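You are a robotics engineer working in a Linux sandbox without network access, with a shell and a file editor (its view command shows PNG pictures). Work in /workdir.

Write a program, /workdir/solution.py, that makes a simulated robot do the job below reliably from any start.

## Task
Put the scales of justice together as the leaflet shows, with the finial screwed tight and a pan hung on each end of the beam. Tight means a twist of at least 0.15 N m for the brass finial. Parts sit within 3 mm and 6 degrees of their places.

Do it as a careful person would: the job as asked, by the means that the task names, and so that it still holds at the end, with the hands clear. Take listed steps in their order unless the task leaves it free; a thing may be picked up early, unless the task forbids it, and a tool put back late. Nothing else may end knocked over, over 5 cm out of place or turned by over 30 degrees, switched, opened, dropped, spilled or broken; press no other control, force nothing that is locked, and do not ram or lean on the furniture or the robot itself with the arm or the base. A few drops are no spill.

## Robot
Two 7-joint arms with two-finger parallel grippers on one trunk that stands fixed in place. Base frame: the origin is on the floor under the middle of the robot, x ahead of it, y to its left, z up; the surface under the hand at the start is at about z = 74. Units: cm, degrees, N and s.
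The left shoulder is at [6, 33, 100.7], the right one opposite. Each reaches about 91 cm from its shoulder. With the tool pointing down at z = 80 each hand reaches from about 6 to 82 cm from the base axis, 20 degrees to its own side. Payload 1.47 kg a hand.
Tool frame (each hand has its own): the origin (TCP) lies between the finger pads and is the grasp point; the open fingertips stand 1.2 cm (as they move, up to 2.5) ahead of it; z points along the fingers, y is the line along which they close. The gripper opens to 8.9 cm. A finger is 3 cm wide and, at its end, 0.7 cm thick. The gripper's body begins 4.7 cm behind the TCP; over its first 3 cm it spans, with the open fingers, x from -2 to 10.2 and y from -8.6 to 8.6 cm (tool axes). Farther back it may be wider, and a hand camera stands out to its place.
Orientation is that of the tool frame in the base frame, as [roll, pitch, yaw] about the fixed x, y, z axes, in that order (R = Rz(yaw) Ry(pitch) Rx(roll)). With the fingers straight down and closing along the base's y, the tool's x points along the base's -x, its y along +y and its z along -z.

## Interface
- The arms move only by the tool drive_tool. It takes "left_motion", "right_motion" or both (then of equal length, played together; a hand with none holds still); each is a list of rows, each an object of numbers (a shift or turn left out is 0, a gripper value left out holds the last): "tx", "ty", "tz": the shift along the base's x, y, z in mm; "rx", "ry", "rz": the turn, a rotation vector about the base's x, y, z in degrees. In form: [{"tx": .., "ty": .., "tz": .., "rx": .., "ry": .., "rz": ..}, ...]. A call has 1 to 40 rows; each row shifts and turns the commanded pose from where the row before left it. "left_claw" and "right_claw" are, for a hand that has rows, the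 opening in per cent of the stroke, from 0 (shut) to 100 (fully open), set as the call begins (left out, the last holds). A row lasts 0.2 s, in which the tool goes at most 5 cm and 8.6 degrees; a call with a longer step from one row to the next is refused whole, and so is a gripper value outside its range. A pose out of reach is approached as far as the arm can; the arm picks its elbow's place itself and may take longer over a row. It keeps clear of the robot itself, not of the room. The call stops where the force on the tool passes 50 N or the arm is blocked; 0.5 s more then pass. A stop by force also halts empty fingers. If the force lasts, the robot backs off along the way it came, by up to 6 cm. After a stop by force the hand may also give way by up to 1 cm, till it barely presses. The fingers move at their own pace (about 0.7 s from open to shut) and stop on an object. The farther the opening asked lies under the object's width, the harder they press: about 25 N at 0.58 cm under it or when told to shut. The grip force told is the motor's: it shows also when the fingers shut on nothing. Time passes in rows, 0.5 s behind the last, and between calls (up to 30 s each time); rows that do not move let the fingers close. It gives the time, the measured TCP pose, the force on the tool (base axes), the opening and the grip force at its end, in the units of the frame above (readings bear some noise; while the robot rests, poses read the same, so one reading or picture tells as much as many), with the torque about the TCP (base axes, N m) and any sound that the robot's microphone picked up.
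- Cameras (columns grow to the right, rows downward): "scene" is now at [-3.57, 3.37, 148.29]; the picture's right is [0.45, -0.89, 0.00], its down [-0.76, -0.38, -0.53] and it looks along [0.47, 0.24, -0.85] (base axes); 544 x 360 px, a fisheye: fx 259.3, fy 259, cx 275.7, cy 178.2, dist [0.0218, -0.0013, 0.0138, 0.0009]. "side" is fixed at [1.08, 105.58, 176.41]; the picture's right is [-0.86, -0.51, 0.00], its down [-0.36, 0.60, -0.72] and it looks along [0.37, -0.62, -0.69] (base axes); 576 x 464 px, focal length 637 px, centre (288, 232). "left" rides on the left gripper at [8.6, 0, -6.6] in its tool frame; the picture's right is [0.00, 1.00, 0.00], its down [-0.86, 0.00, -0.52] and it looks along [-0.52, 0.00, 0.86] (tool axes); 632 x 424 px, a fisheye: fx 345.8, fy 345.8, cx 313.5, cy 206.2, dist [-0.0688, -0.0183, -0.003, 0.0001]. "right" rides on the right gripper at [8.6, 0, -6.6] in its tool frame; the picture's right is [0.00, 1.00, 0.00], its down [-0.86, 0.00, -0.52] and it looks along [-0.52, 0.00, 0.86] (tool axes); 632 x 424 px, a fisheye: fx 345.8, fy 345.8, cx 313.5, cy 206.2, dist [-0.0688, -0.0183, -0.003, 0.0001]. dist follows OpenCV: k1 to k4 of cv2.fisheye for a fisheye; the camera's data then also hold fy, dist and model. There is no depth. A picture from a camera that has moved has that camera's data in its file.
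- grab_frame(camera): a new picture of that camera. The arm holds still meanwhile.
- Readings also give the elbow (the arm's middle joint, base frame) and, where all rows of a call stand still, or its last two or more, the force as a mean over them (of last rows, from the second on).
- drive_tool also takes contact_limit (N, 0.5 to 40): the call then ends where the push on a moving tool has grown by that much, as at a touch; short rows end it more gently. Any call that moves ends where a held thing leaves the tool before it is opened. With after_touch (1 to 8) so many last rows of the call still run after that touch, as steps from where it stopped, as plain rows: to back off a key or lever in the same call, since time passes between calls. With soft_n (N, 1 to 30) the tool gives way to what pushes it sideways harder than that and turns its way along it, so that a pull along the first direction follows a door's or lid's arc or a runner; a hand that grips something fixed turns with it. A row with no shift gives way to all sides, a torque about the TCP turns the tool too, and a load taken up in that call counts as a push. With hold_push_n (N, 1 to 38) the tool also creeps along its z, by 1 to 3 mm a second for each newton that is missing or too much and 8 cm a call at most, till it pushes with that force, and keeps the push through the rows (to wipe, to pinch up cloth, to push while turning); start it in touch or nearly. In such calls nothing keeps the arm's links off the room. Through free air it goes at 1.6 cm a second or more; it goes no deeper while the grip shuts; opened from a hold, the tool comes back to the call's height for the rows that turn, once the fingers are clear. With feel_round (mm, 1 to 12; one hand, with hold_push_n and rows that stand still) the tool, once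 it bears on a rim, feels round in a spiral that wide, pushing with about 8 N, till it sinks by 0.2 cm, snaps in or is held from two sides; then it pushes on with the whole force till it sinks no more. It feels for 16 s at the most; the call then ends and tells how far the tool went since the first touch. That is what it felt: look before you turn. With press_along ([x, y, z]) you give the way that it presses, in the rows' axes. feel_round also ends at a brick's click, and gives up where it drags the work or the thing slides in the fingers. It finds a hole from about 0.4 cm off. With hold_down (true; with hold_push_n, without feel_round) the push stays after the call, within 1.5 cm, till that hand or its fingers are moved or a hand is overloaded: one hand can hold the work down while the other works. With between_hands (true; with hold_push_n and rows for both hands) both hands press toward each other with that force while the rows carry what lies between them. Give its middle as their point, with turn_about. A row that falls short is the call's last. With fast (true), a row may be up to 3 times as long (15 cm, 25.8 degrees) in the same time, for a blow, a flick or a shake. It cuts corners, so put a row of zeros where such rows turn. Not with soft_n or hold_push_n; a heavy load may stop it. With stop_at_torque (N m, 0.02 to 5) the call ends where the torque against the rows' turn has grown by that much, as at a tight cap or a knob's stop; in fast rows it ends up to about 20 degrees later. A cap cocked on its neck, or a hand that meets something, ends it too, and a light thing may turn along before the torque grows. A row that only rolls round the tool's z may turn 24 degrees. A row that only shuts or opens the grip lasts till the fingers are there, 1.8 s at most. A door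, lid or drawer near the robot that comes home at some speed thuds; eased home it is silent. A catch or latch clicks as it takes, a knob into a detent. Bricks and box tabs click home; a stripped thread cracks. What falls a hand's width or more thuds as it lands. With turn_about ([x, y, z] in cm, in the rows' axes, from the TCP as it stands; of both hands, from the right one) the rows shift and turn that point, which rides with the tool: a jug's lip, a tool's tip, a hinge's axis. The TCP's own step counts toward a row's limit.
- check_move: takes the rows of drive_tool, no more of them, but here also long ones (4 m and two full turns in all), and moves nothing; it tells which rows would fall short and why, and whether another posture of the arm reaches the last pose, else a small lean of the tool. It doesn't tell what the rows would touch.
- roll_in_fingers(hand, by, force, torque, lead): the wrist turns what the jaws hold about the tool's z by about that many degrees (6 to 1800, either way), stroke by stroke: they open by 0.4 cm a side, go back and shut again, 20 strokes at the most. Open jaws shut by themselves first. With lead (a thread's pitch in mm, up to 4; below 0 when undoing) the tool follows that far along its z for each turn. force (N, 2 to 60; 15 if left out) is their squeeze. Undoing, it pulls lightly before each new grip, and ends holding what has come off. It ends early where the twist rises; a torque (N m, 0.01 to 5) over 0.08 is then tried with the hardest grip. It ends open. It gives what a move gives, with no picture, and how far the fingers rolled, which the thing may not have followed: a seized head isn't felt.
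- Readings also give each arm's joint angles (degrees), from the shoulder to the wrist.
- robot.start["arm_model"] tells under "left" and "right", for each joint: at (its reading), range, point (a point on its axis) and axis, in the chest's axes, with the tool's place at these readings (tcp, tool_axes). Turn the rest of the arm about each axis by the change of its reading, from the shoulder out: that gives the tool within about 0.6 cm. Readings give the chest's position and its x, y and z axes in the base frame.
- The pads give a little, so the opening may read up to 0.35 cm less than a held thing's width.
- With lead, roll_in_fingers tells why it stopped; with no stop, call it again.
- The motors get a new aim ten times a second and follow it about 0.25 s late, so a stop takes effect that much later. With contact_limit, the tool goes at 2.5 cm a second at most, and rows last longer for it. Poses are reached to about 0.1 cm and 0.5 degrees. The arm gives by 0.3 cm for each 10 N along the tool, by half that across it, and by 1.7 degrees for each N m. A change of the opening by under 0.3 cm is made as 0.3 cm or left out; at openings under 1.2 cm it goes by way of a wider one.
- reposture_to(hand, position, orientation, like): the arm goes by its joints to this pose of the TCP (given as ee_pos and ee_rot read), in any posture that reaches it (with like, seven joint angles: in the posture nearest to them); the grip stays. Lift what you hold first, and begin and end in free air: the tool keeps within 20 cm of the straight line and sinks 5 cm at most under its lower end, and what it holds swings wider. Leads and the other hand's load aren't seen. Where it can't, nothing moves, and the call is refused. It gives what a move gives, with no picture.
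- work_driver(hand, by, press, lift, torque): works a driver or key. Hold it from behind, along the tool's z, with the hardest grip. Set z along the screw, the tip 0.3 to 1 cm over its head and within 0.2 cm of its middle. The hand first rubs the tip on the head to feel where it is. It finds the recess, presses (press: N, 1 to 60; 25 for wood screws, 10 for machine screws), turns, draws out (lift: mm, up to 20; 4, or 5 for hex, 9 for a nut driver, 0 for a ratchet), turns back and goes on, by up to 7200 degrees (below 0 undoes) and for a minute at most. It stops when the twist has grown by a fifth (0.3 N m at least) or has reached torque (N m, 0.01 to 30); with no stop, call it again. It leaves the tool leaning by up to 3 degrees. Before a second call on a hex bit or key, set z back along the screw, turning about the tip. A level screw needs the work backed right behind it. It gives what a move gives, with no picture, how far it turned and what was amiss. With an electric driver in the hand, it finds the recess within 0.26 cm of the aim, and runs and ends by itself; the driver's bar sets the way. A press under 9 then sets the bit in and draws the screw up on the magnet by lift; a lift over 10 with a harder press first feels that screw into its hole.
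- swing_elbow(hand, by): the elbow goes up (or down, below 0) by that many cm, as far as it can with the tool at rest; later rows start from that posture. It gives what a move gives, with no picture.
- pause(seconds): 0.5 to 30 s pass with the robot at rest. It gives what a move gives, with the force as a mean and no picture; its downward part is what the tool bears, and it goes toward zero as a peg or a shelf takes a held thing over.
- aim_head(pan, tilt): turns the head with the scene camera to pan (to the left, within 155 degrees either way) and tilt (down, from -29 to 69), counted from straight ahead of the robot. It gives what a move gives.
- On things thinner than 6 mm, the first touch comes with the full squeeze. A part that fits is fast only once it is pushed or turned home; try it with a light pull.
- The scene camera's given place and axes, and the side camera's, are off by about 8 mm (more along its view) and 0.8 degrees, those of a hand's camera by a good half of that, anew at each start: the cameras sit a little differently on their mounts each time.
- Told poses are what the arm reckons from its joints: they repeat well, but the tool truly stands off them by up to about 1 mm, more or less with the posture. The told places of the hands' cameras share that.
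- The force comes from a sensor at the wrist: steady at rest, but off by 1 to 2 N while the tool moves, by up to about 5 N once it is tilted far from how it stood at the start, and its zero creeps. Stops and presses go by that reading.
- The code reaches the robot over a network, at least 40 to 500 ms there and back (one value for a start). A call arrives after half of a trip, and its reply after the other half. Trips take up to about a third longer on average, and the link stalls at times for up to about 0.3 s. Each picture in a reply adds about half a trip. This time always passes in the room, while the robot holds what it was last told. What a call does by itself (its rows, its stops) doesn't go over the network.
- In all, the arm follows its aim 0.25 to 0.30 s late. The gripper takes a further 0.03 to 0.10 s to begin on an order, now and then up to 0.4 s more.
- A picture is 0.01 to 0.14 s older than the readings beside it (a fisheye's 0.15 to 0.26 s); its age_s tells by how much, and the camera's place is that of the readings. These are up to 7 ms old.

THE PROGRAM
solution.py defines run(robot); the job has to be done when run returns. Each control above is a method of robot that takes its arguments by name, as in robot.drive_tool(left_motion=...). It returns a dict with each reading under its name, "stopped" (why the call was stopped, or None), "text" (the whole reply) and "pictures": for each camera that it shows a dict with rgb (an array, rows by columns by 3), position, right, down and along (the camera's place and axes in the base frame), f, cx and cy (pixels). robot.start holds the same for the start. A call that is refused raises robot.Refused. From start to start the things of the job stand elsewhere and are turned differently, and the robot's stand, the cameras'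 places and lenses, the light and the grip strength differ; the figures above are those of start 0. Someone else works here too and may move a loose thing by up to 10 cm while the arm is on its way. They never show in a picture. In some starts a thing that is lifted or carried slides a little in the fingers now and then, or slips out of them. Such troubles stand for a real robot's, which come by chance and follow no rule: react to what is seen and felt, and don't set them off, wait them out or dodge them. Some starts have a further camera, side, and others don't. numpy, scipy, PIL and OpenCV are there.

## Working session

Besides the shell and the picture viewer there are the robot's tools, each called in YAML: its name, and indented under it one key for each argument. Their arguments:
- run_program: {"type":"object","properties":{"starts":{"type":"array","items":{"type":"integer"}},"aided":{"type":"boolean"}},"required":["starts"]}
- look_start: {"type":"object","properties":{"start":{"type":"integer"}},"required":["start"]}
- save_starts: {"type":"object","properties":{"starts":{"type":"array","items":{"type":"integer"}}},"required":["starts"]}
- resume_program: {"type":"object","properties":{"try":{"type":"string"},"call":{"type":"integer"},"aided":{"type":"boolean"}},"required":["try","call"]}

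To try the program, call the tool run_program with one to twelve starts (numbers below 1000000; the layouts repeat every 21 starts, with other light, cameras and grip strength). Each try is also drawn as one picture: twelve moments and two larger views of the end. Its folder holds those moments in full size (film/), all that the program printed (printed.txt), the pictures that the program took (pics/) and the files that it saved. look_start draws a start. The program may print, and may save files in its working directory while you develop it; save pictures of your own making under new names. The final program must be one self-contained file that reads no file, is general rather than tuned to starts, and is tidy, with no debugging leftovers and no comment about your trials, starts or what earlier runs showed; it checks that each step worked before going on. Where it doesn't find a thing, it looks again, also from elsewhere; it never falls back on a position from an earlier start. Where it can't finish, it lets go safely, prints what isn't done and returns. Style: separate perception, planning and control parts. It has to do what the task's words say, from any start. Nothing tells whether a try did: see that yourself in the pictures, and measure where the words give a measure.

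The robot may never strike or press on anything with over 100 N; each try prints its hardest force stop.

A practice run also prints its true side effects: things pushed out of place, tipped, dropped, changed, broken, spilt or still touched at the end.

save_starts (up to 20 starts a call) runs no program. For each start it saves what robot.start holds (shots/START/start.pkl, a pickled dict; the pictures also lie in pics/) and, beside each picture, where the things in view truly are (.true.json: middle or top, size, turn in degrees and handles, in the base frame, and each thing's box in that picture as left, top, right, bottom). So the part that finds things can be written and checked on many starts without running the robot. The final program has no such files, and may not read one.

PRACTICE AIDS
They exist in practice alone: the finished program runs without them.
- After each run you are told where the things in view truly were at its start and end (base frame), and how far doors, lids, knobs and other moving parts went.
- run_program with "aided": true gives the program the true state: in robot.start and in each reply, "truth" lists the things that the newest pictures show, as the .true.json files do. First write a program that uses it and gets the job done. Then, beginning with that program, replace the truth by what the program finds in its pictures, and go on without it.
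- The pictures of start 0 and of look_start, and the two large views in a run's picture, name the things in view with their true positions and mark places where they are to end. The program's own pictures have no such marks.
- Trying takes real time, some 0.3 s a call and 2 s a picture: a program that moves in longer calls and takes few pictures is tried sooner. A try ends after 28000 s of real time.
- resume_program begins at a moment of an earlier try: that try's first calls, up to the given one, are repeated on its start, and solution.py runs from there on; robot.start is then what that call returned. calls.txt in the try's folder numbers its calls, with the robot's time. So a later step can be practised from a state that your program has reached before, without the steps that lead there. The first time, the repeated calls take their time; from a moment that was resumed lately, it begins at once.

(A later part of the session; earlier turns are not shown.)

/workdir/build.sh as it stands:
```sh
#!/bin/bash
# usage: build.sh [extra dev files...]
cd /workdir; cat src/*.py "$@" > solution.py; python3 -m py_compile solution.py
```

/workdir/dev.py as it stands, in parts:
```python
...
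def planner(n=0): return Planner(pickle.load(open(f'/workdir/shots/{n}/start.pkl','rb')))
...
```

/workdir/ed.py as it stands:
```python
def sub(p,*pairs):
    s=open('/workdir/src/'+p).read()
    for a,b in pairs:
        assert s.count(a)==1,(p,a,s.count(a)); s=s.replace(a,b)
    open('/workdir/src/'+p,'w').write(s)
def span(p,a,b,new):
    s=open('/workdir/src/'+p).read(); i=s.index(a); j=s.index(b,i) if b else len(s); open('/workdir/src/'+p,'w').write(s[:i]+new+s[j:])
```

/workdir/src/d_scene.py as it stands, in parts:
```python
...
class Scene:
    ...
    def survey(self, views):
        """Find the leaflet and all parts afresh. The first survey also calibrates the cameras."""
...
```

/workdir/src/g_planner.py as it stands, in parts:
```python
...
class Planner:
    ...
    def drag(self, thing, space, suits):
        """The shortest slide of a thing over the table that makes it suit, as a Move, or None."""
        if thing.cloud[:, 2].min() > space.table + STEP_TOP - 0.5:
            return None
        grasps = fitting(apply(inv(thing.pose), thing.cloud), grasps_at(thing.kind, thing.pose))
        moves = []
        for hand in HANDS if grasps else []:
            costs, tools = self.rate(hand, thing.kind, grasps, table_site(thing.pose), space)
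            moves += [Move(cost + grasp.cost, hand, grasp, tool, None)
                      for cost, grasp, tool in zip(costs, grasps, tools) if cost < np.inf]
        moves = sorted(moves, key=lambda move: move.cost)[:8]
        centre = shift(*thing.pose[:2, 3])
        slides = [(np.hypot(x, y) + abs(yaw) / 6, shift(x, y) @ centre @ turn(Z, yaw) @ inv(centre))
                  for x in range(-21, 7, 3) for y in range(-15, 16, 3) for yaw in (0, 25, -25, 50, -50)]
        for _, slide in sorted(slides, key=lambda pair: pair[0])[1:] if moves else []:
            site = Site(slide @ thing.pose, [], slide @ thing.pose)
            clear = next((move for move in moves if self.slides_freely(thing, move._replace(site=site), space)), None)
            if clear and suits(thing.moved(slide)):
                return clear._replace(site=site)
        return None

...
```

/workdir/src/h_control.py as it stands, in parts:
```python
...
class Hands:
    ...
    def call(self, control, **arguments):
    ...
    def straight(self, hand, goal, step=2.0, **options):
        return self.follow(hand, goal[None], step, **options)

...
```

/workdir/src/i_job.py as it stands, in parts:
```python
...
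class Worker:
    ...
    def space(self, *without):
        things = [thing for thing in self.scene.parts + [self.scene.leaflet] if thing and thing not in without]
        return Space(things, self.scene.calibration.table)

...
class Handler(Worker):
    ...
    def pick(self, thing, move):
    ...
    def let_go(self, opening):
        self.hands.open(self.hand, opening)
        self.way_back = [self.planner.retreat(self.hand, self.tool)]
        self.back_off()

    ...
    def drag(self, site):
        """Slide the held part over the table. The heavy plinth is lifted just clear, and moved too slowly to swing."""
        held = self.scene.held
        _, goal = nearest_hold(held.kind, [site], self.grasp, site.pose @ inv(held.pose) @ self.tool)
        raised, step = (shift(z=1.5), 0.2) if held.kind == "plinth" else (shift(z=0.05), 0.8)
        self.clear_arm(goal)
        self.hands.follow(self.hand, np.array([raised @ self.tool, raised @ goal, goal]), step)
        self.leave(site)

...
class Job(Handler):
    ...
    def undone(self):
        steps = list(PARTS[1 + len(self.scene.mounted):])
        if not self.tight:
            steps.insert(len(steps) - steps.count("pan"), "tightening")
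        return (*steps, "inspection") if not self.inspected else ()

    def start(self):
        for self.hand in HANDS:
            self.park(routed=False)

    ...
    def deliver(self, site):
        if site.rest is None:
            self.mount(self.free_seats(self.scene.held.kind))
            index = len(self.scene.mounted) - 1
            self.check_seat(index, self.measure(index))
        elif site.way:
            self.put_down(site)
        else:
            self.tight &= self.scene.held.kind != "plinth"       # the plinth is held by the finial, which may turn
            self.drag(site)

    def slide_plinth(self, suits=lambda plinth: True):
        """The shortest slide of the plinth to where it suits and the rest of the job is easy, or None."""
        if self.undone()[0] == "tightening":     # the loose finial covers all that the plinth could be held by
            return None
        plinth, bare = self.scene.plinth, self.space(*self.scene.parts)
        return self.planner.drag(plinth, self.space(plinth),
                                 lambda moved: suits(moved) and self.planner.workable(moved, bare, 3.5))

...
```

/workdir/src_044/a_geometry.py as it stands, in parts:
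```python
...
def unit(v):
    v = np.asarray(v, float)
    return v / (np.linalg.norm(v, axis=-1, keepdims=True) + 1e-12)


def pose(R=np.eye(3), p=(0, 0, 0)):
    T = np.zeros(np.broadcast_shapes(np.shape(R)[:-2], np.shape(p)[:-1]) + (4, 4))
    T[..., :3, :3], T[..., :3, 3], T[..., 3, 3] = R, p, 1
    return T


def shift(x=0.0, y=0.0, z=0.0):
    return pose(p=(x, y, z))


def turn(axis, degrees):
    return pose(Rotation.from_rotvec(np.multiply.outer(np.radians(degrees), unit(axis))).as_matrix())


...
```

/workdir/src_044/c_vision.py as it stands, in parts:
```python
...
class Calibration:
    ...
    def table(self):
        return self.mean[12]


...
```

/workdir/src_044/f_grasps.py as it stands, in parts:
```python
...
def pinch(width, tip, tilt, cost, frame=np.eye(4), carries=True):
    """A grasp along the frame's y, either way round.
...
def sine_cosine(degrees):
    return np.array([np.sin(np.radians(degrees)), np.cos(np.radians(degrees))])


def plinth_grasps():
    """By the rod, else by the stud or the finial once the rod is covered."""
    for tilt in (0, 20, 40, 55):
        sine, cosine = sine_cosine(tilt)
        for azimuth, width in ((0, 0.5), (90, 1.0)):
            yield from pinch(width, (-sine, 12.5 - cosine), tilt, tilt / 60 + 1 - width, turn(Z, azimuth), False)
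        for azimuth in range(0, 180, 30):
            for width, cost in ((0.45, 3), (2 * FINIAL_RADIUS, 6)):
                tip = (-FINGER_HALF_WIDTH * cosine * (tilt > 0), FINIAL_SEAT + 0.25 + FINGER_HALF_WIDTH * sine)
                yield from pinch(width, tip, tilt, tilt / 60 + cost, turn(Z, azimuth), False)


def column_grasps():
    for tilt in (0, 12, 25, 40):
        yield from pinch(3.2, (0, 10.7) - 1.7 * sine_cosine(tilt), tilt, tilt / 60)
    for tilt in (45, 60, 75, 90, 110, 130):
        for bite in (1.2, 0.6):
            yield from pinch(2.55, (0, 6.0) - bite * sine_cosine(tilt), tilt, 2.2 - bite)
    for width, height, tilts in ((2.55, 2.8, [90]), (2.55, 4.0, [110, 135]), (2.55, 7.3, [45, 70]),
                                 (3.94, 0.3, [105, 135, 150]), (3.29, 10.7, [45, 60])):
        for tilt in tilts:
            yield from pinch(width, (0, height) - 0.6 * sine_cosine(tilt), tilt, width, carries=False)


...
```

```bash
cd /workdir && grep -A14 "drag (.*plinth cost" runs/048_start33/out.txt | cut -c1-190; grep -v "^   #\|route (\|  view" runs/048_start33/out.txt | cut -c1-170
```

```text
  drag (0.7s) plinth cost 6.0 left w2.45 tool [67.36 26.12 91.68] tilt 0 -> table [64.36 26.12 73.99] yaw 7.9 lean 0.0
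   #26 t=663 drive {'left_motion': 1, 'left_claw': 43.3} -> p[57.97, 32.01, 103.07] r[-180.0, -15.1, -90.2] F[0.3, 0.5, 1.1] T0.01 w3.84 J[-36, 10, 33, 97, 10, 76, -96] 
  route (0.0s) to [67.36 26.12 99.68]: 33
   #27 t=667 drive {'left_motion': 16} -> p[67.33, 26.16, 99.69] r[180.0, 0.0, 7.8] F[0.1, 0.6, 0.9] T0.02 w3.84 J[-5, 30, 17, 72, -9, 79, 19] 
  view 7 call 29
  _fitted (0.2s) plinth False [67.29 26.14 73.99] yaw 7.8 lean 0.0 fit 0.75 rise 0.00
   #30 t=670 drive {'left_motion': 1} -> p[67.26, 26.16, 98.73] r[180.0, -0.1, 7.8] F[0.2, 0.4, 0.8] T0.01 w3.84 J[-5, 30, 17, 74, -9, 77, 19] 
   #31 t=674 drive {'left_motion': 17, 'contact_limit': 6.0} -> p[67.25, 26.22, 91.6] r[180.0, 0.0, 7.8] F[0.3, 0.6, 0.9] T0.02 w3.84 J[-8, 32, 18, 83, -11, 67, 20] 
   #32 t=676 drive {'left_motion': 1, 'left_claw': 0.0} -> p[67.26, 26.1, 91.62] r[-180.0, 0.0, 7.7] F[0.2, -0.2, 0.9] T-0.01 w2.49 J[-7, 32, 18, 83, -11, 67, 20] 
   #33 t=683 drive {'left_motion': 32} -> p[65.1, 25.9, 93.2] r[179.5, -2.1, 7.7] F[9.3, -1.1, 10.7] T0.0 w2.31 J[-9, 25, 19, 91, -9, 63, 20] 
   #34 t=685 drive {'left_motion': 1, 'left_claw': 43.3} -> p[65.24, 25.84, 93.21] r[179.5, -2.5, 7.7] F[0.2, 0.6, 0.7] T0.02 w3.84 J[-8, 25, 19, 92, -9, 62, 20] 
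   #35 t=688 drive {'left_motion': 10} -> p[63.98, 26.11, 99.6] r[179.7, 0.1, 7.6] F[0.0, 0.5, 1.0] T0.03 w3.84 J[-8, 23, 19, 84, -7, 75, 19] 
  view 8 call 37
  _fitted (0.2s) plinth False [67.29 26.09 73.99] yaw 25.3 lean 0.0 fit 0.78 rise 0.00
  route (0.0s) to [67.29 26.09 95.38]: 4
--
  drag (1.2s) plinth cost 6.0 left w2.45 tool [67.32 26.1  91.68] tilt 0 -> table [64.32 23.1  73.99] yaw 25.2 lean 0.0
  route (0.0s) to [67.32 26.1  99.68]: 2
   #50 t=736 drive {'left_motion': 4} -> p[67.37, 26.1, 99.73] r[-180.0, -0.2, -4.7] F[0.1, 0.6, 1.1] T0.02 w3.84 J[-5, 30, 17, 72, -9, 79, 6] 
  view 11 call 52
  _fitted (0.2s) plinth False [67.3  26.08 73.99] yaw 25.2 lean 0.0 fit 0.74 rise 0.00
   #53 t=739 drive {'left_motion': 1} -> p[67.32, 26.07, 98.76] r[-180.0, -0.3, -4.7] F[-0.1, 1.1, 1.3] T0.02 w3.84 J[-6, 30, 17, 74, -9, 77, 7] 
   #54 t=744 drive {'left_motion': 17, 'contact_limit': 6.0} -> p[67.34, 26.05, 91.6] r[-180.0, -0.2, -4.7] F[0.3, 0.8, 1.1] T0.03 w3.84 J[-6, 32, 16, 83, -9, 66, 7] 
   #55 t=745 drive {'left_motion': 1, 'left_claw': 0.0} -> p[67.33, 26.04, 91.59] r[179.9, -0.2, -4.7] F[-0.2, 0.3, 1.5] T0.05 w2.43 J[-6, 32, 16, 83, -9, 66, 7] 
   #56 t=753 drive {'left_motion': 38} -> p[65.2, 23.73, 93.66] r[-179.5, -1.8, -4.3] F[6.9, 8.8, 12.3] T-0.01 w1.77 J[-4, 26, 17, 89, -9, 64, 10] 
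   #57 t=756 drive {'left_motion': 1, 'left_claw': 43.3} -> p[65.19, 23.77, 93.7] r[-179.4, -1.6, -4.4] F[0.3, 0.7, 1.1] T0.03 w3.81 J[-4, 26, 17, 89, -9, 65, 10] 
   #58 t=758 drive {'left_motion': 10} -> p[64.15, 23.01, 99.62] r[179.9, 0.1, -4.6] F[-0.2, 1.2, 1.3] T0.02 w3.81 J[-4, 24, 17, 82, -7, 76, 9] 
  view 12 call 60
  _fitted (0.3s) plinth False [65.77 24.34 73.99] yaw 14.7 lean 0.0 fit 0.74 rise 0.00
  workable (0.3s) [65.77 24.34 73.99] yaw 14.7 lean 0.0 True
  route (0.0s) to [65.77 24.34 95.38]: 4
--
  drag (0.8s) plinth cost 6.0 left w2.45 tool [65.76 24.32 91.68] tilt 0 -> table [62.76 24.32 73.99] yaw 14.6 lean 0.0
  route (0.0s) to [65.76 24.32 99.68]: 4
   #73 t=805 drive {'left_motion': 5} -> p[65.73, 24.31, 99.64] r[179.9, 0.0, 14.8] F[0.0, 0.6, 1.3] T0.03 w3.84 J[0, 26, 11, 77, -5, 77, 26] 
  view 15 call 75
  _fitted (0.1s) plinth False [65.74 24.28 73.99] yaw 14.6 lean 0.0 fit 0.71 rise 0.00
   #76 t=808 drive {'left_motion': 1} -> p[65.75, 24.33, 98.66] r[179.9, 0.0, 14.7] F[0.0, 0.8, 1.4] T0.02 w3.84 J[0, 27, 11, 79, -5, 75, 26] 
   #77 t=812 drive {'left_motion': 16, 'contact_limit': 6.0} -> p[65.78, 24.26, 91.69] r[179.9, -0.1, 14.7] F[-0.2, 0.6, 1.0] T0.02 w3.84 J[0, 29, 11, 87, -6, 65, 26] 
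   #78 t=813 drive {'left_motion': 1, 'left_claw': 0.0} -> p[65.77, 24.28, 91.68] r[179.9, 0.0, 14.7] F[-0.2, 1.2, 1.2] T0.03 w2.49 J[0, 29, 11, 87, -6, 65, 26] 
   #79 t=820 drive {'left_motion': 33} -> p[63.74, 24.33, 93.94] r[179.3, -2.2, 14.8] F[9.4, 1.6, 14.3] T-0.03 w1.77 J[0, 22, 11, 94, -5, 62, 26] 
   #80 t=822 drive {'left_motion': 1, 'left_claw': 43.3} -> p[63.76, 24.37, 94.01] r[179.4, -2.2, 14.7] F[0.0, 0.8, 1.2] T0.02 w3.81 J[0, 22, 11, 94, -5, 62, 26] 
   #81 t=825 drive {'left_motion': 10} -> p[62.49, 24.3, 99.66] r[179.8, -0.2, 14.7] F[-0.2, 0.9, 0.6] T0.0 w3.81 J[0, 19, 11, 88, -4, 73, 26] 
  view 16 call 83
  _fitted (0.2s) plinth False [65.57 24.75 73.99] yaw 36.5 lean 0.0 fit 0.77 rise -0.00
  route (0.0s) to [65.57 24.75 95.38]: 5
   #84 t=829 drive {'left_motion': 6} -> p[65.57, 24.71, 95.4] r[-179.9, 0.1, -15.1] F[-0.1, 0.8, 1.1] T0.03 w3.81 J[-3, 27, 14, 84, -7, 70, -3] 
  _fitted (0.7s) plinth False [67.36 26.12 73.99] yaw 7.9 lean 0.0 fit 0.76 rise 0.00
  _fitted (2.0s) pan False [77.05 19.65 77.49] yaw -159.9 lean 106.6 fit 0.79 rise -0.00
  survey (10.9s) plinth [67.36 26.12 73.99] yaw 7.9 lean 0.0; pan [77.05 19.65 77.49] yaw -159.9 lean 106.6; leaflet [86.    8.5  73.99] yaw 9.0 lean 0.0 cal [-0.14 -0.13
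  workable (0.3s) [67.36 26.12 73.99] yaw 7.9 lean 0.0 True
  choose (0.1s) None
  drag (11.2s) None
  workable (0.3s) [64.36 26.12 73.99] yaw 7.9 lean 0.0 True
  drag (0.7s) plinth cost 6.0 left w2.45 tool [67.36 26.12 91.68] tilt 0 -> table [64.36 26.12 73.99] yaw 7.9 lean 0.0
  _fitted (0.2s) plinth False [67.29 26.14 73.99] yaw 7.8 lean 0.0 fit 0.75 rise 0.00
  _fitted (0.2s) plinth False [67.29 26.09 73.99] yaw 25.3 lean 0.0 fit 0.78 rise 0.00
  _fitted (0.1s) plinth False [67.3  26.09 73.99] yaw 25.3 lean 0.0 fit 0.70 rise 0.02
  deviation (0.1s) beam [ 0.03  0.01 -0.  ] yaw 0.0 lean 0.0 fit 0.79
  _fitted (0.1s) plinth False [67.31 26.09 73.99] yaw 25.3 lean 0.0 fit 0.70 rise 0.03
  _fitted (0.2s) plinth False [67.32 26.1  73.99] yaw 25.3 lean 0.0 fit 0.70 rise 0.02
  deviation (0.1s) beam [ 0.02  0.   -0.02] yaw 0.1 lean 0.3 fit 0.75
  _fitted (0.1s) plinth False [67.32 26.1  73.99] yaw 25.2 lean 0.0 fit 0.70 rise 0.02
  deviation (0.0s) finial [-0.03  0.   -0.06] yaw 0.0 lean 0.1 fit 0.83
the finial is home and bears a twist of over 0.15 N m
  choose (0.1s) None
  drag (13.2s) None
  workable (0.3s) [64.32 23.1  73.99] yaw 25.2 lean 0.0 True
  drag (1.2s) plinth cost 6.0 left w2.45 tool [67.32 26.1  91.68] tilt 0 -> table [64.32 23.1  73.99] yaw 25.2 lean 0.0
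  _fitted (0.2s) plinth False [67.3  26.08 73.99] yaw 25.2 lean 0.0 fit 0.74 rise 0.00
  _fitted (0.3s) plinth False [65.77 24.34 73.99] yaw 14.7 lean 0.0 fit 0.74 rise 0.00
  workable (0.3s) [65.77 24.34 73.99] yaw 14.7 lean 0.0 True
  _fitted (0.1s) plinth False [65.78 24.31 73.99] yaw 14.8 lean 0.0 fit 0.78 rise 0.04
  deviation (0.1s) beam [0.03 0.01 0.01] yaw 0.1 lean 0.1 fit 0.78
  _fitted (0.1s) plinth False [65.78 24.31 73.99] yaw 14.7 lean 0.0 fit 0.79 rise 0.04
  _fitted (0.2s) plinth False [65.74 24.32 73.99] yaw 14.7 lean 0.0 fit 0.74 rise 0.01
  deviation (0.1s) beam [ 0.05  0.01 -0.03] yaw 0.1 lean 0.4 fit 0.65
  _fitted (0.1s) plinth False [65.76 24.32 73.99] yaw 14.6 lean 0.0 fit 0.74 rise 0.03
  deviation (0.0s) finial [ 0.   -0.01  0.05] yaw -0.0 lean 0.1 fit 0.85
the finial is home and bears a twist of over 0.15 N m
  choose (0.1s) None
  drag (11.7s) None
  workable (0.4s) [62.76 24.32 73.99] yaw 14.6 lean 0.0 True
  drag (0.8s) plinth cost 6.0 left w2.45 tool [65.76 24.32 91.68] tilt 0 -> table [62.76 24.32 73.99] yaw 14.6 lean 0.0
  _fitted (0.1s) plinth False [65.74 24.28 73.99] yaw 14.6 lean 0.0 fit 0.71 rise 0.00
  _fitted (0.2s) plinth False [65.57 24.75 73.99] yaw 36.5 lean 0.0 fit 0.77 rise -0.00
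  _fitted (0.1s) plinth False [65.56 24.76 73.99] yaw 36.5 lean 0.0 fit 0.74 rise 0.02
  deviation (0.1s) beam [ 0.02 -0.    0.04] yaw 0.1 lean 0.4 fit 0.80
  _fitted (0.1s) plinth False [65.56 24.76 73.99] yaw 36.4 lean 0.0 fit 0.74 rise 0.02
  _fitted (0.1s) plinth False [65.59 24.79 73.99] yaw 36.4 lean 0.0 fit 0.74 rise -0.02
  deviation (0.1s) beam [ 0.02 -0.    0.06] yaw 0.0 lean 0.4 fit 0.84
  _fitted (0.1s) plinth False [65.58 24.79 73.99] yaw 36.4 lean 0.0 fit 0.74 rise -0.02
  deviation (0.0s) finial [-0.01  0.01 -0.04] yaw 0.0 lean 0.1 fit 0.73
the finial is home and bears a twist of over 0.15 N m
  choose (0.1s) None
  drag (0.4s) pan cost 1.3 left w6.75 tool [76.48 19.92 78.28] tilt 34 -> table [77.05 22.65 77.49] yaw -159.9 lean 106.6
  _fitted (0.1s) pan False [77.13 19.65 77.49] yaw -159.1 lean 106.6 fit 0.86 rise -0.00
  _fitted (0.1s) pan False [77.14 22.78 77.49] yaw -159.5 lean 106.6 fit 0.83 rise -0.00
  choose (7.3s) pan cost 11.8 left w2.20 tool [76.12 31.03 77.06] tilt 33 -> table [62.   -4.   73.99] yaw 90.0 lean 0.0
  _fitted (0.1s) pan False [77.17 22.53 77.49] yaw -160.1 lean 106.6 fit 0.77 rise -0.00
the pan has left the fingers
  _fitted (0.6s) plinth False [65.65 24.73 73.99] yaw 36.6 lean 0.0 fit 0.79 rise 0.00
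  _fitted (2.0s) pan False [37.47 41.09 73.99] yaw 78.8 lean 0.0 fit 0.93 rise -0.00
  survey (7.4s) plinth [65.65 24.73 73.99] yaw 36.6 lean 0.0; pan [37.47 41.09 73.99] yaw 78.8 lean 0.0; leaflet [86.    8.5  73.99] yaw 9.0 lean 0.0 cal [-0.14 -0.13 -0.
  choose (1.2s) pan cost 4.9 left w2.20 tool [37.47 41.09 84.18] tilt 0 -> seat [72.52 29.73 81.44] yaw 36.0 lean 0.0
  _fitted (0.2s) pan False [37.6  41.08 73.99] yaw 78.9 lean 0.0 fit 0.93 rise 0.00
  locate_held (0.4s) [70.86 35.82 84.03] yaw 34.8 lean 0.4 in tool [-0.    0.02 10.18] fit 0.88
  _fitted (0.1s) plinth False [65.59 24.66 73.99] yaw 36.5 lean 0.0 fit 0.71 rise 0.06
  deviation (0.1s) beam [ 0.    0.01 -0.04] yaw -0.0 lean 0.2 fit 0.72
  _fitted (0.1s) plinth False [65.59 24.66 73.99] yaw 36.5 lean 0.0 fit 0.71 rise 0.06
  locate_held (0.4s) [74.39 31.02 84.03] yaw 36.7 lean 0.1 in tool [-0.03  0.02 10.18] fit 0.89
  _fitted (0.2s) plinth False [65.54 24.7  73.99] yaw 36.5 lean 0.0 fit 0.77 rise 0.06
  deviation (0.1s) beam [ 0.   -0.    0.01] yaw 0.2 lean 0.2 fit 0.82
  _fitted (0.2s) plinth False [65.54 24.7  73.99] yaw 36.3 lean 0.0 fit 0.78 rise 0.07
  locate_held (0.3s) [72.46 29.71 84.  ] yaw 35.6 lean 0.0 in tool [ 0.01  0.02 10.17] fit 0.87
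  _fitted (0.1s) plinth False [65.57 24.69 73.99] yaw 36.3 lean 0.0 fit 0.76 rise 0.08
  deviation (0.1s) beam [ 0.  0. -0.] yaw 0.1 lean 0.2 fit 0.79
  _fitted (0.1s) plinth False [65.57 24.69 73.99] yaw 36.2 lean 0.0 fit 0.75 rise 0.08
  locate_held (0.4s) [72.52 29.74 83.48] yaw 35.6 lean 0.2 in tool [-0.02 -0.01 10.16] fit 0.89
  _fitted (0.1s) plinth False [65.55 24.72 73.99] yaw 36.2 lean 0.0 fit 0.77 rise 0.08
  deviation (0.1s) beam [ 0.02 -0.    0.  ] yaw 0.2 lean 0.2 fit 0.77
  _fitted (0.1s) plinth False [65.54 24.72 73.99] yaw 36.0 lean 0.0 fit 0.75 rise 0.08
  lower (2.7s) pan over 0.09
  _fitted (0.1s) plinth False [65.53 24.71 73.99] yaw 36.1 lean 0.0 fit 0.70 rise 0.01
  deviation (0.1s) beam [ 0.    0.01 -0.04] yaw 0.0 lean 0.2 fit 0.83
  _fitted (0.1s) plinth False [65.53 24.71 73.99] yaw 36.1 lean 0.0 fit 0.69 rise 0.01
  deviation (0.1s) pan [ 0.01 -0.04  0.02] yaw 0.0 lean 0.2 fit 0.88
the pan sits 0.5 mm and 0.2 degrees from its place
  _fitted (0.4s) plinth False [65.6  24.74 73.99] yaw 36.1 lean 0.0 fit 0.71 rise -0.00
  deviation (0.2s) beam [-0.   -0.02 -0.04] yaw -0.3 lean 0.7 fit 0.83
  _fitted (0.3s) plinth False [65.61 24.74 73.99] yaw 36.4 lean 0.0 fit 0.72 rise -0.00
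  deviation (0.2s) pan [-0.01  0.04  0.13] yaw 5.6 lean 0.1 fit 0.88
the pan is not seen in its place
  choose (2.4s) pan cost 5.5 left w2.20 tool [58.74 19.78 91.76] tilt 0 -> seat [58.72 19.76 81.44] yaw -144.1 lean 0.0
  _fitted (0.2s) pan True [58.69 19.86 81.33] yaw -138.8 lean 0.1 fit 0.89 rise 0.00
  locate_held (0.4s) [53.62 16.01 84.22] yaw 36.9 lean 0.3 in tool [ 0.07  0.05 10.01] fit 0.84
  _fitted (0.1s) plinth False [65.63 24.8  73.99] yaw 36.4 lean 0.0 fit 0.77 rise 0.05
  deviation (0.1s) beam [-0.   -0.    0.02] yaw -0.2 lean 0.4 fit 0.81
  _fitted (0.2s) plinth False [65.63 24.8  73.99] yaw 36.5 lean 0.0 fit 0.78 rise 0.05
  locate_held (0.3s) [56.87 18.48 84.05] yaw 34.3 lean 0.2 in tool [0.06 0.03 9.99] fit 0.85
  _fitted (0.1s) plinth False [65.61 24.79 73.99] yaw 36.6 lean 0.0 fit 0.75 rise 0.06
  deviation (0.1s) beam [-0.01 -0.    0.02] yaw -0.2 lean 0.4 fit 0.80
  _fitted (0.1s) plinth False [65.61 24.78 73.99] yaw 36.7 lean 0.0 fit 0.75 rise 0.06
  locate_held (0.3s) [58.75 19.8  84.03] yaw 41.9 lean 0.5 in tool [ 0.06  0.02 10.04] fit 0.85
  _fitted (0.1s) plinth False [65.61 24.75 73.99] yaw 36.7 lean 0.0 fit 0.69 rise 0.06
  deviation (0.1s) beam [-0.01 -0.    0.01] yaw -0.3 lean 0.4 fit 0.73
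  _fitted (0.1s) plinth False [65.61 24.75 73.99] yaw 37.0 lean 0.0 fit 0.69 rise 0.06
  locate_held (0.4s) [58.75 19.79 83.45] yaw 36.5 lean 0.3 in tool [ 0.05  0.03 10.05] fit 0.84
  _fitted (0.2s) plinth False [65.6  24.74 73.99] yaw 37.0 lean 0.0 fit 0.75 rise 0.07
  deviation (0.1s) beam [-0.01  0.    0.01] yaw -0.4 lean 0.5 fit 0.77
  _fitted (0.2s) plinth False [65.6  24.74 73.99] yaw 37.3 lean 0.0 fit 0.74 rise 0.07
  lower (2.6s) pan over 0.07
  _fitted (0.2s) plinth False [65.62 24.82 73.99] yaw 37.4 lean 0.0 fit 0.65 rise -0.03
  deviation (0.1s) beam [-0.01  0.02 -0.05] yaw -0.0 lean 0.1 fit 0.74
  _fitted (0.1s) plinth False [65.62 24.82 73.99] yaw 37.4 lean 0.0 fit 0.65 rise -0.03
  deviation (0.1s) pan [ 0.05  0.02 -0.06] yaw -2.2 lean 0.3 fit 0.90
the pan sits 0.8 mm and 2.3 degrees from its place
  _fitted (0.3s) plinth False [65.62 24.74 73.99] yaw 37.3 lean 0.0 fit 0.71 rise -0.01
  deviation (0.2s) beam [-0.01 -0.01 -0.03] yaw -0.1 lean 0.7 fit 0.85
  _fitted (0.4s) plinth False [65.62 24.74 73.99] yaw 37.4 lean 0.0 fit 0.70 rise -0.01
  deviation (0.2s) pan [ 0.   -0.18  0.12] yaw -1.9 lean 0.1 fit 0.91
the pan sits 2.2 mm and 1.9 degrees from its place
  deviation (0.2s) pan [0.01 0.02 0.13] yaw -1.4 lean 0.2 fit 0.88
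the pan sits 1.3 mm and 1.4 degrees from its place
The scales are put together.
```

```bash
cd /workdir && python - <<'E'
from ed import *
span('f_grasps.py','def plinth_grasps','def column_grasps','''def plinth_grasps():
    """By the top of the rod. Once the column covers that, the scales are too heavy to lift and are slid by its foot."""
    for tilt in (0, 20, 40, 55):
        for azimuth, width in ((0, 0.5), (90, 1.0)):
            yield from pinch(width, (0, 12.5) - sine_cosine(tilt), tilt, tilt / 60 + 1 - width, turn(Z, azimuth), False)
    for tilt in (45, 55, 65):
        for azimuth in range(0, 180, 15):
            yield from pinch(2.55, (0, 6.1) - sine_cosine(tilt), tilt, 6, turn(Z, azimuth), False)


''')
E
cat > exp6.py <<'E'

def _work(self):
    self.start(); self.survey(); pl=self.scene.plinth
    move=self.planner.drag(pl,self.space(pl),lambda m:True)
    self.pick(pl,move); T0=self.tool
    def tr(tag):
        r=self.hands.call('grab_frame',camera='scene'); print('  ',tag,[(t['centre'],t['yaw'],t['tilt']) for t in r['truth'] if 'plinth' in t['name']])
    a=unit(T0[:3,2]*(1,1,0)); b=unit(T0[:3,1]*(1,1,0)); b*=-np.sign(b[0]); tr('start')
    for d in (2*b,5*b,5*b-2*a,5*b-5*a,5*b-2*a,5*b+1*a,8*b-2*a):
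        self.hands.straight(self.hand,shift(*d)@T0,0.4); tr(d)
    self.let_go(4); tr('end')
Job.work=_work
E
cat res.py exp6.py > res6.py; ./build.sh res6.py
```

```text
(no output)
```

resume_program:
  try: "047_start33"
  call: 184
  aided: true

```text
start 33: the program ran to its end; ended at 692 s after 50 calls; force stops 0; side effects: none; picture: runs/049_start33/film.png
truly, at the start (base frame, cm): marble plinth middle [67.3, 26.1, 82.2], turned 8.0 degrees; reeded column middle [56.6, 9.3, 79.5], turned -103.0 degrees; balance beam middle [70.1, 12.4, 75.2], turned -7.0 degrees; hanging pan middle [70.5, 51.1, 78.3], turned 138.0 degrees; hanging pan middle [62.2, -8.1, 78.3], turned 46.0 degrees; brass finial middle [47.1, 18.1, 75.2], turned 80.0 degrees
truly, at the end (base frame, cm): marble plinth middle [59.6, 27.8, 82.2], turned -7.0 degrees; reeded column middle [59.6, 27.9, 82.5], turned -120.0 degrees; balance beam middle [59.6, 27.8, 89.2], turned -8.0 degrees; hanging pan middle [51.3, 28.9, 85.8], turned -5.0 degrees; hanging pan middle [76.7, 23.7, 76.2], turned -162.0 degrees; brass finial middle [59.6, 27.8, 90.9], turned 133.0 degrees; leaflet middle [95.4, 10.0, 87.3], turned -81.0 degrees

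VERDICT FAIL [ 13.29 106.  ]
```

```bash
cd /workdir && tail -32 runs/049_start33/out.txt | cut -c1-200
```

```text
   #23 t=637 drive {'left_motion': 27} -> p[57.94, 32.0, 102.98] r[179.6, -14.7, -89.7] F[0.5, 0.4, 0.9] T0.01 w8.88 J[-36, 10, 34, 97, 9, 76, -95] 
  view 6 call 25
  _fitted (0.6s) plinth False [67.36 26.12 73.98] yaw 7.8 lean 0.0 fit 0.76 rise 0.00
  _fitted (1.9s) pan False [77.04 19.64 77.48] yaw -159.9 lean 106.6 fit 0.79 rise -0.00
  survey (10.3s) plinth [67.36 26.12 73.98] yaw 7.8 lean 0.0; pan [77.04 19.64 77.48] yaw -159.9 lean 106.6; leaflet [86.    8.5  73.98] yaw 9.0 lean 0.0 cal [-0.14 -0.13 -0.69 -0.   -0.    0.   -0.17
  drag (0.2s) plinth cost 6.3 left w2.55 tool [67.49 27.17 81.13] tilt 45 -> table [64.36 26.12 73.98] yaw 7.8 lean 0.0
   #26 t=650 drive {'left_motion': 1, 'left_claw': 44.4} -> p[57.94, 31.99, 102.98] r[179.6, -14.7, -89.6] F[0.1, 0.4, 1.0] T0.02 w3.93 J[-36, 10, 34, 97, 9, 76, -95] 
  route (0.1s) to [68.2  32.78 86.79]: 52
   #27 t=657 drive {'left_motion': 30} -> p[68.2, 32.75, 86.8] r[179.9, 45.1, 82.8] F[0.1, 0.7, 0.9] T0.04 w3.93 J[-22, 50, 13, 69, 33, 81, 60] 
  view 7 call 29
  _fitted (0.1s) plinth False [67.32 26.2  73.98] yaw 7.8 lean 0.0 fit 0.74 rise 0.00
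   #30 t=660 drive {'left_motion': 1} -> p[68.11, 32.08, 86.14] r[179.8, 45.1, 82.8] F[0.5, 0.8, 1.0] T0.0 w3.93 J[-22, 49, 13, 70, 33, 80, 59] 
   #31 t=664 drive {'left_motion': 16, 'contact_limit': 6.0} -> p[67.41, 27.22, 81.15] r[179.8, 45.1, 82.8] F[0.1, 0.9, 0.9] T0.04 w3.93 J[-18, 50, 14, 78, 35, 70, 58] 
   #32 t=665 drive {'left_motion': 1, 'left_claw': 0.0} -> p[67.4, 27.23, 81.19] r[179.8, 45.0, 82.9] F[3.2, 0.1, 0.8] T0.0 w2.55 J[-18, 50, 14, 78, 35, 70, 58] 
   start [([67.3, 26.2, 82.2], 8.0, 0)]
   #34 t=668 drive {'left_motion': 8} -> p[65.53, 27.38, 81.2] r[179.7, 45.0, 83.0] F[8.0, -1.0, 0.9] T0.08 w2.55 J[-19, 46, 14, 85, 36, 68, 56] 
   [-1.99  0.24 -0.  ] [([65.4, 26.4, 82.2], 6.0, 0)]
   #36 t=671 drive {'left_motion': 10} -> p[62.53, 27.75, 81.22] r[179.9, 44.9, 83.2] F[7.8, -0.7, 0.8] T0.13 w2.52 J[-21, 41, 14, 94, 38, 66, 52] 
   [-4.96  0.61 -0.  ] [([62.4, 26.8, 82.2], 2.0, 0)]
   #38 t=673 drive {'left_motion': 8} -> p[62.24, 28.99, 81.21] r[-179.5, 45.8, 83.2] F[-2.7, -7.4, 2.8] T0.23 w2.43 J[-22, 42, 14, 92, 37, 68, 52] 
   [-4.73  2.59  0.  ] [([62.1, 27.9, 82.2], -4.0, 0)]
   #40 t=676 drive {'left_motion': 12} -> p[63.18, 32.9, 81.19] r[179.8, 45.2, 82.8] F[-1.7, -6.4, 2.3] T0.24 w2.40 J[-24, 44, 12, 87, 35, 72, 51] 
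   [-4.37  5.57  0.  ] [([63.0, 31.7, 82.2], -6.0, 0)]
   #42 t=680 drive {'left_motion': 10} -> p[63.05, 31.32, 81.24] r[179.4, 43.6, 82.9] F[2.8, 7.6, 0.9] T-0.1 w2.40 J[-22, 42, 12, 90, 36, 69, 52] 
   [-4.73  2.59  0.  ] [([62.9, 30.2, 82.2], -7.0, 0)]
   #44 t=683 drive {'left_motion': 14} -> p[62.34, 26.84, 81.21] r[179.5, 44.6, 82.7] F[1.4, 7.7, 1.4] T-0.08 w2.40 J[-20, 40, 14, 95, 38, 65, 52] 
   [-5.08 -0.39 -0.  ] [([62.2, 25.8, 82.2], -7.0, 0)]
   #46 t=687 drive {'left_motion': 13} -> p[59.74, 28.97, 81.17] r[179.5, 45.8, 82.4] F[6.3, -5.5, 0.8] T0.22 w2.40 J[-23, 37, 13, 100, 39, 66, 48] 
   [-7.7   2.96  0.  ] [([59.6, 27.8, 82.2], -7.0, 0)]
   #48 t=688 drive {'left_motion': 1, 'left_claw': 44.9} -> p[59.75, 28.96, 81.17] r[179.5, 45.7, 82.4] F[0.1, 0.5, 0.8] T0.02 w3.96 J[-23, 37, 13, 100, 39, 66, 48] 
   #49 t=691 drive {'left_motion': 10} -> p[60.31, 35.17, 86.86] r[179.4, 45.7, 82.4] F[0.3, 0.7, 0.8] T0.02 w3.96 J[-27, 35, 11, 92, 36, 77, 50] 
   end [([59.6, 27.8, 82.2], -7.0, 0)]
```

```bash
cd /workdir && python - <<'E'
from ed import *
sub('i_job.py',('''        """Slide the held part over the table. The heavy plinth is lifted just clear, and moved too slowly to swing."""
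''','''        """Slide the held part over the table; the bare plinth, which is held high up, is lifted just clear of it."""
'''),('''        raised, step = (shift(z=1.5), 0.2) if held.kind == "plinth" else (shift(z=0.05), 0.8)
''','''        raised = shift(z=1.5 if held.kind == "plinth" and not held.mounted else 0.05)
'''),('''raised @ goal, goal]), step)''','''raised @ goal, goal]), 0.5)'''),
('''            self.tight &= self.scene.held.kind != "plinth"       # the plinth is held by the finial, which may turn
''',''),
('''        if self.undone()[0] == "tightening":     # the loose finial covers all that the plinth could be held by
            return None
''',''))
sub('g_planner.py',('''        centre = shift(*thing.pose[:2, 3])
''','''        centre, yaws = shift(*thing.pose[:2, 3]), [0] if thing.mounted else [0, 25, -25, 50, -50]
'''),('for yaw in (0, 25, -25, 50, -50)]','for yaw in yaws]'))
E
grep "drag (.*plinth cost" runs/0[2-4]*/out.txt | cut -c1-150 | sed 's/out.txt:  drag//' | head -60; sed -n 60,140p mock.py
```

```text
runs/022_start21/ (0.7s) plinth cost 6.0 left w2.45 tool [66.92 18.44 91.72] tilt 0 -> table [63.92 18.44 74.02] yaw 107.7 lean 0.0
runs/022_start21/ (0.5s) plinth cost 6.0 left w2.45 tool [66.34 17.86 91.72] tilt 0 -> table [63.34 17.86 74.02] yaw 106.6 lean 0.0
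runs/022_start21/ (0.4s) plinth cost 6.0 left w2.45 tool [63.36 16.74 91.72] tilt 0 -> table [60.36 16.74 74.02] yaw 77.1 lean 0.0
runs/022_start21/ (0.4s) plinth cost 6.0 left w2.45 tool [62.01 17.63 91.72] tilt 0 -> table [59.01 17.63 74.02] yaw 88.0 lean 0.0
runs/022_start21/ (0.4s) plinth cost 6.0 left w2.45 tool [61.95 17.56 91.72] tilt 0 -> table [58.95 17.56 74.02] yaw 87.2 lean 0.0
runs/022_start21/ (0.4s) plinth cost 6.0 left w2.45 tool [61.97 17.56 91.72] tilt 0 -> table [58.97 17.56 74.02] yaw 87.0 lean 0.0
runs/022_start21/ (0.4s) plinth cost 6.0 left w2.45 tool [61.95 17.53 91.72] tilt 0 -> table [58.95 17.53 74.02] yaw 86.7 lean 0.0
runs/022_start21/ (0.4s) plinth cost 6.0 left w2.45 tool [61.95 17.51 91.72] tilt 0 -> table [58.95 17.51 74.02] yaw 86.4 lean 0.0
runs/022_start21/ (0.4s) plinth cost 6.0 left w2.45 tool [61.89 17.5  91.72] tilt 0 -> table [58.89 17.5  74.02] yaw 85.9 lean 0.0
runs/022_start21/ (0.4s) plinth cost 6.0 left w2.45 tool [61.9  17.49 91.72] tilt 0 -> table [58.9  17.49 74.02] yaw 85.6 lean 0.0
runs/022_start26/ (3.2s) plinth cost 0.4 left w1.00 tool [75.83 19.84 87.87] tilt 20 -> table [73.33 19.91 73.97] yaw 97.7 lean 0.0
runs/022_start26/ (1.7s) plinth cost 0.4 left w1.00 tool [73.6  19.84 87.87] tilt 20 -> table [71.11 19.91 73.97] yaw 97.3 lean 0.0
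runs/022_start28/ (4.4s) plinth cost 0.4 left w1.00 tool [69.53  1.69 87.88] tilt 20 -> table [67.04  1.69 73.99] yaw 90.9 lean 0.0
runs/024_start39/ (5.5s) plinth cost 6.4 left w2.45 tool [69.1   5.35 92.07] tilt 20 -> table [68.5   5.45 74.  ] yaw 145.6 lean 0.0
runs/024_start39/ (0.4s) plinth cost 6.4 left w2.45 tool [69.37  5.31 92.07] tilt 20 -> table [65.77  5.36 74.  ] yaw 145.3 lean 0.0
runs/024_start39/ (0.4s) plinth cost 6.4 left w2.45 tool [67.14  5.04 92.07] tilt 20 -> table [63.57  5.24 74.  ] yaw 130.8 lean 0.0
runs/024_start39/ (0.5s) plinth cost 6.4 left w2.45 tool [66.31  4.77 92.07] tilt 20 -> table [62.71  4.84 74.  ] yaw 113.3 lean 0.0
runs/024_start39/ (0.5s) plinth cost 6.1 left w2.45 tool [63.52  4.53 91.69] tilt 0 -> table [60.52  4.53 74.  ] yaw 127.5 lean 0.0
runs/025_start47/ (6.7s) plinth cost 0.4 left w1.00 tool [75.92 19.75 87.86] tilt 20 -> table [73.42 19.82 73.97] yaw 97.6 lean 0.0
runs/025_start47/ (4.1s) plinth cost 0.4 left w1.00 tool [77.12 27.5  87.86] tilt 20 -> table [74.62 30.57 73.97] yaw 98.0 lean 0.0
runs/025_start49/ (6.9s) plinth cost 0.4 left w1.00 tool [69.49  1.71 87.89] tilt 20 -> table [67.    1.71 74.  ] yaw 90.8 lean 0.0
runs/027_start68/ (2.6s) plinth cost 0.4 left w1.00 tool [75.9  19.71 87.89] tilt 20 -> table [73.4  19.78 74.  ] yaw 97.4 lean 0.0
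runs/027_start70/ (6.1s) plinth cost 0.4 left w1.00 tool [69.51  1.71 87.88] tilt 20 -> table [67.02  1.72 73.99] yaw 91.3 lean 0.0
runs/027_start70/ (2.1s) plinth cost 0.4 left w1.00 tool [72.    6.1  87.88] tilt 20 -> table [69.51  9.12 73.99] yaw 91.8 lean 0.0
runs/030_start39/ (12.0s) plinth cost 0.6 left w1.00 tool [68.55  5.96 87.88] tilt 20 -> table [62.47  5.46 73.99] yaw 171.2 lean 0.0
runs/030_start57/ (23.2s) plinth cost 0.4 left w1.00 tool [69.29 12.26 87.98] tilt 0 -> table [69.29 12.26 74.  ] yaw 136.6 lean 0.0
runs/030_start78/ (11.4s) plinth cost 0.4 left w1.00 tool [69.27 12.15 87.97] tilt 0 -> table [69.27 12.15 73.99] yaw 136.5 lean 0.0
runs/030_start81/ (34.0s) plinth cost 0.6 left w1.00 tool [68.52  5.78 87.88] tilt 20 -> table [62.44  5.28 73.99] yaw 171.2 lean 0.0
runs/033_start91/ (2.9s) plinth cost 0.4 left w1.00 tool [69.46  1.71 87.89] tilt 20 -> table [66.97  1.72 74.  ] yaw 91.0 lean 0.0
runs/034_start29/ (1.4s) plinth cost 3.0 left w0.45 tool [59.66 11.34 91.62] tilt 0 -> table [56.66  8.34 73.97] yaw 116.9 lean 0.0
runs/034_start29/ (2.9s) plinth cost 3.0 left w0.45 tool [56.9   8.35 91.62] tilt 0 -> table [50.9   2.35 73.97] yaw 140.5 lean 0.0
runs/034_start34/ (1.3s) plinth cost 3.0 left w0.45 tool [63.71 10.63 91.65] tilt 0 -> table [60.71  7.63 73.99] yaw 17.2 lean 0.0
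runs/034_start34/ (4.5s) plinth cost 3.0 left w0.45 tool [60.7   7.49 91.65] tilt 0 -> table [54.7  13.49 73.99] yaw 42.8 lean 0.0
runs/034_start91/ (1.6s) plinth cost 0.4 left w1.00 tool [69.48  1.72 87.89] tilt 20 -> table [66.98  1.73 74.  ] yaw 91.1 lean 0.0
runs/034_start91/ (1.2s) plinth cost 3.4 left w0.45 tool [67.66  1.7  92.03] tilt 20 -> table [64.04 -1.31 74.  ] yaw 90.8 lean 0.0
runs/034_start91/ (3.4s) plinth cost 3.4 right w0.45 tool [64.77 -1.41 92.03] tilt 20 -> table [58.15 -7.44 74.  ] yaw 117.2 lean 0.0
runs/039_start102/ (24.7s) plinth cost 0.6 left w1.00 tool [68.62  5.88 87.87] tilt 20 -> table [62.54  5.38 73.98] yaw 171.3 lean 0.0
runs/039_start57/ (33.3s) plinth cost 0.4 left w1.00 tool [69.28 12.27 87.98] tilt 0 -> table [69.28 12.27 74.  ] yaw 136.6 lean 0.0
runs/039_start99/ (33.5s) plinth cost 0.4 left w1.00 tool [69.3  12.19 87.97] tilt 0 -> table [69.3  12.19 73.99] yaw 136.6 lean 0.0
runs/047_start102/ (22.3s) plinth cost 0.6 left w1.00 tool [68.62  5.89 87.87] tilt 20 -> table [62.54  5.39 73.98] yaw 171.2 lean 0.0
runs/047_start33/ (1.3s) plinth cost 6.0 left w2.45 tool [67.36 26.14 91.67] tilt 0 -> table [64.36 26.14 73.98] yaw 7.9 lean 0.0
runs/047_start33/ (3.6s) plinth cost 6.0 left w2.45 tool [66.05 26.33 91.67] tilt 0 -> table [66.05 26.33 73.98] yaw 0.8 lean 0.0
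runs/047_start57/ (21.0s) plinth cost 0.4 left w1.00 tool [69.3  12.26 87.99] tilt 0 -> table [69.3  12.26 74.01] yaw 136.6 lean 0.0
runs/048_start33/ (0.7s) plinth cost 6.0 left w2.45 tool [67.36 26.12 91.68] tilt 0 -> table [64.36 26.12 73.99] yaw 7.9 lean 0.0
runs/048_start33/ (1.2s) plinth cost 6.0 left w2.45 tool [67.32 26.1  91.68] tilt 0 -> table [64.32 23.1  73.99] yaw 25.2 lean 0.0
runs/048_start33/ (0.8s) plinth cost 6.0 left w2.45 tool [65.76 24.32 91.68] tilt 0 -> table [62.76 24.32 73.99] yaw 14.6 lean 0.0
runs/049_start33/ (0.2s) plinth cost 6.3 left w2.55 tool [67.49 27.17 81.13] tilt 45 -> table [64.36 26.12 73.98] yaw 7.8 lean 0.0
    def valid(s,t):
        c=t.cloud
        return Space([p for p in s.scene.parts+s.scene.hidden+[s.scene.leaflet] if p is not t],74).distance(c).min()>0.3 and 25<t.middle[0] and -50<t.middle[1]<70
    def fall(s,thing,T):
        t=Thing(thing.kind,T); at=t.middle
        if t.kind=='plinth': t.mounted=s.scene.mounted
        while True:
            att=RESTS[t.kind][s.rng.integers(len(RESTS[t.kind]))][0]
            t.pose=shift(*(at[:2]+s.rng.normal(0,4,2)),74)@turn(Z,s.rng.uniform(0,360))@resting(t.kind,att)
            if s.valid(t): break
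        s.scene.hidden.append(t); s.note('  FALLS',t.kind,t.middle.round(1),'lean %.0f'%lean(t.pose))
    def pick(s,thing,move):
        s.hands.next=move.grasp.width; s.picks+=1
        if s.moves and s.rng.random()<0.3:
            s.moves-=1; T=thing.pose
            while True:
                a=s.rng.uniform(0,7); thing.pose=shift(9*np.cos(a),9*np.sin(a))@T
                if s.valid(thing): break
            s.note('  MOVED',thing.kind,thing.middle.round(1))
        if s.verbose: _print('  pick',thing.kind,move.hand,'cost %.1f tilt %.0f w %.1f'%(move.cost,180-lean(move.tool),move.grasp.width),move.tool[:3,3].round(1),'->','seat' if move.site.rest is None else 'table',move.site.pose[:3,3].round(1),'lean %.0f'%lean(move.site.pose))
        Job.pick(s,thing,move)
    def lower(s,goal,beyond=0.7):
        s.hands.straight(s.hand,goal); return 0.0
    def drop_off(s):
        h=s.scene.held; Job.drop_off(s); s.fall(h,s.tool)
_print=print
def trial(n,**k):
    global print
    job=MJob(n,**k); t=time.time()
    print=lambda *a: None if str(a[0]).startswith(('the column sits','the beam sits','the pan sits','the finial sits','the finial is home')) else job.note(*a)
    try: job.work()
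    except Exception: job.note(traceback.format_exc())
    print=_print
    from itertools import groupby
    _print(n,k,'%.0fs'%(time.time()-t),'picks',job.picks,'|',' | '.join(m.strip()+('' if c==1 else ' x%d'%c) for m,c in [(m,len(list(g))) for m,g in groupby(job.notes)])[:1500],flush=True)
    return job
if __name__=='__main__':
    a=sys.argv
    for n in eval(a[1]): trial(n,**eval('dict(%s)'%(a[2] if len(a)>2 else '')))
```

```bash
cd /workdir && ./build.sh res.py
```

```text
(no output)
```

resume_program:
  try: "047_start33"
  call: 184
  aided: true

```text
start 33: the program ran to its end; ended at 960 s after 145 calls; force stops 0; side effects: none; picture: runs/050_start33/film.png
truly, at the start (base frame, cm): marble plinth middle [67.3, 26.1, 82.2], turned 8.0 degrees; reeded column middle [56.6, 9.3, 79.5], turned -103.0 degrees; balance beam middle [70.1, 12.4, 75.2], turned -7.0 degrees; hanging pan middle [70.5, 51.1, 78.3], turned 138.0 degrees; hanging pan middle [62.2, -8.1, 78.3], turned 46.0 degrees; brass finial middle [47.1, 18.1, 75.2], turned 80.0 degrees
truly, at the end (base frame, cm): marble plinth middle [64.7, 26.1, 82.2], turned 5.0 degrees; reeded column middle [64.8, 26.2, 82.5], turned -108.0 degrees; balance beam middle [64.8, 26.1, 89.2], turned 4.0 degrees; hanging pan middle [56.4, 25.4, 85.8], turned 6.0 degrees; hanging pan middle [73.2, 26.8, 85.8], turned 5.0 degrees; brass finial middle [64.7, 26.1, 90.9], turned 145.0 degrees
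pan has shifted in fingers | pan DROP | The scales are put together.
VERDICT OK [0.17 1.  ]
```

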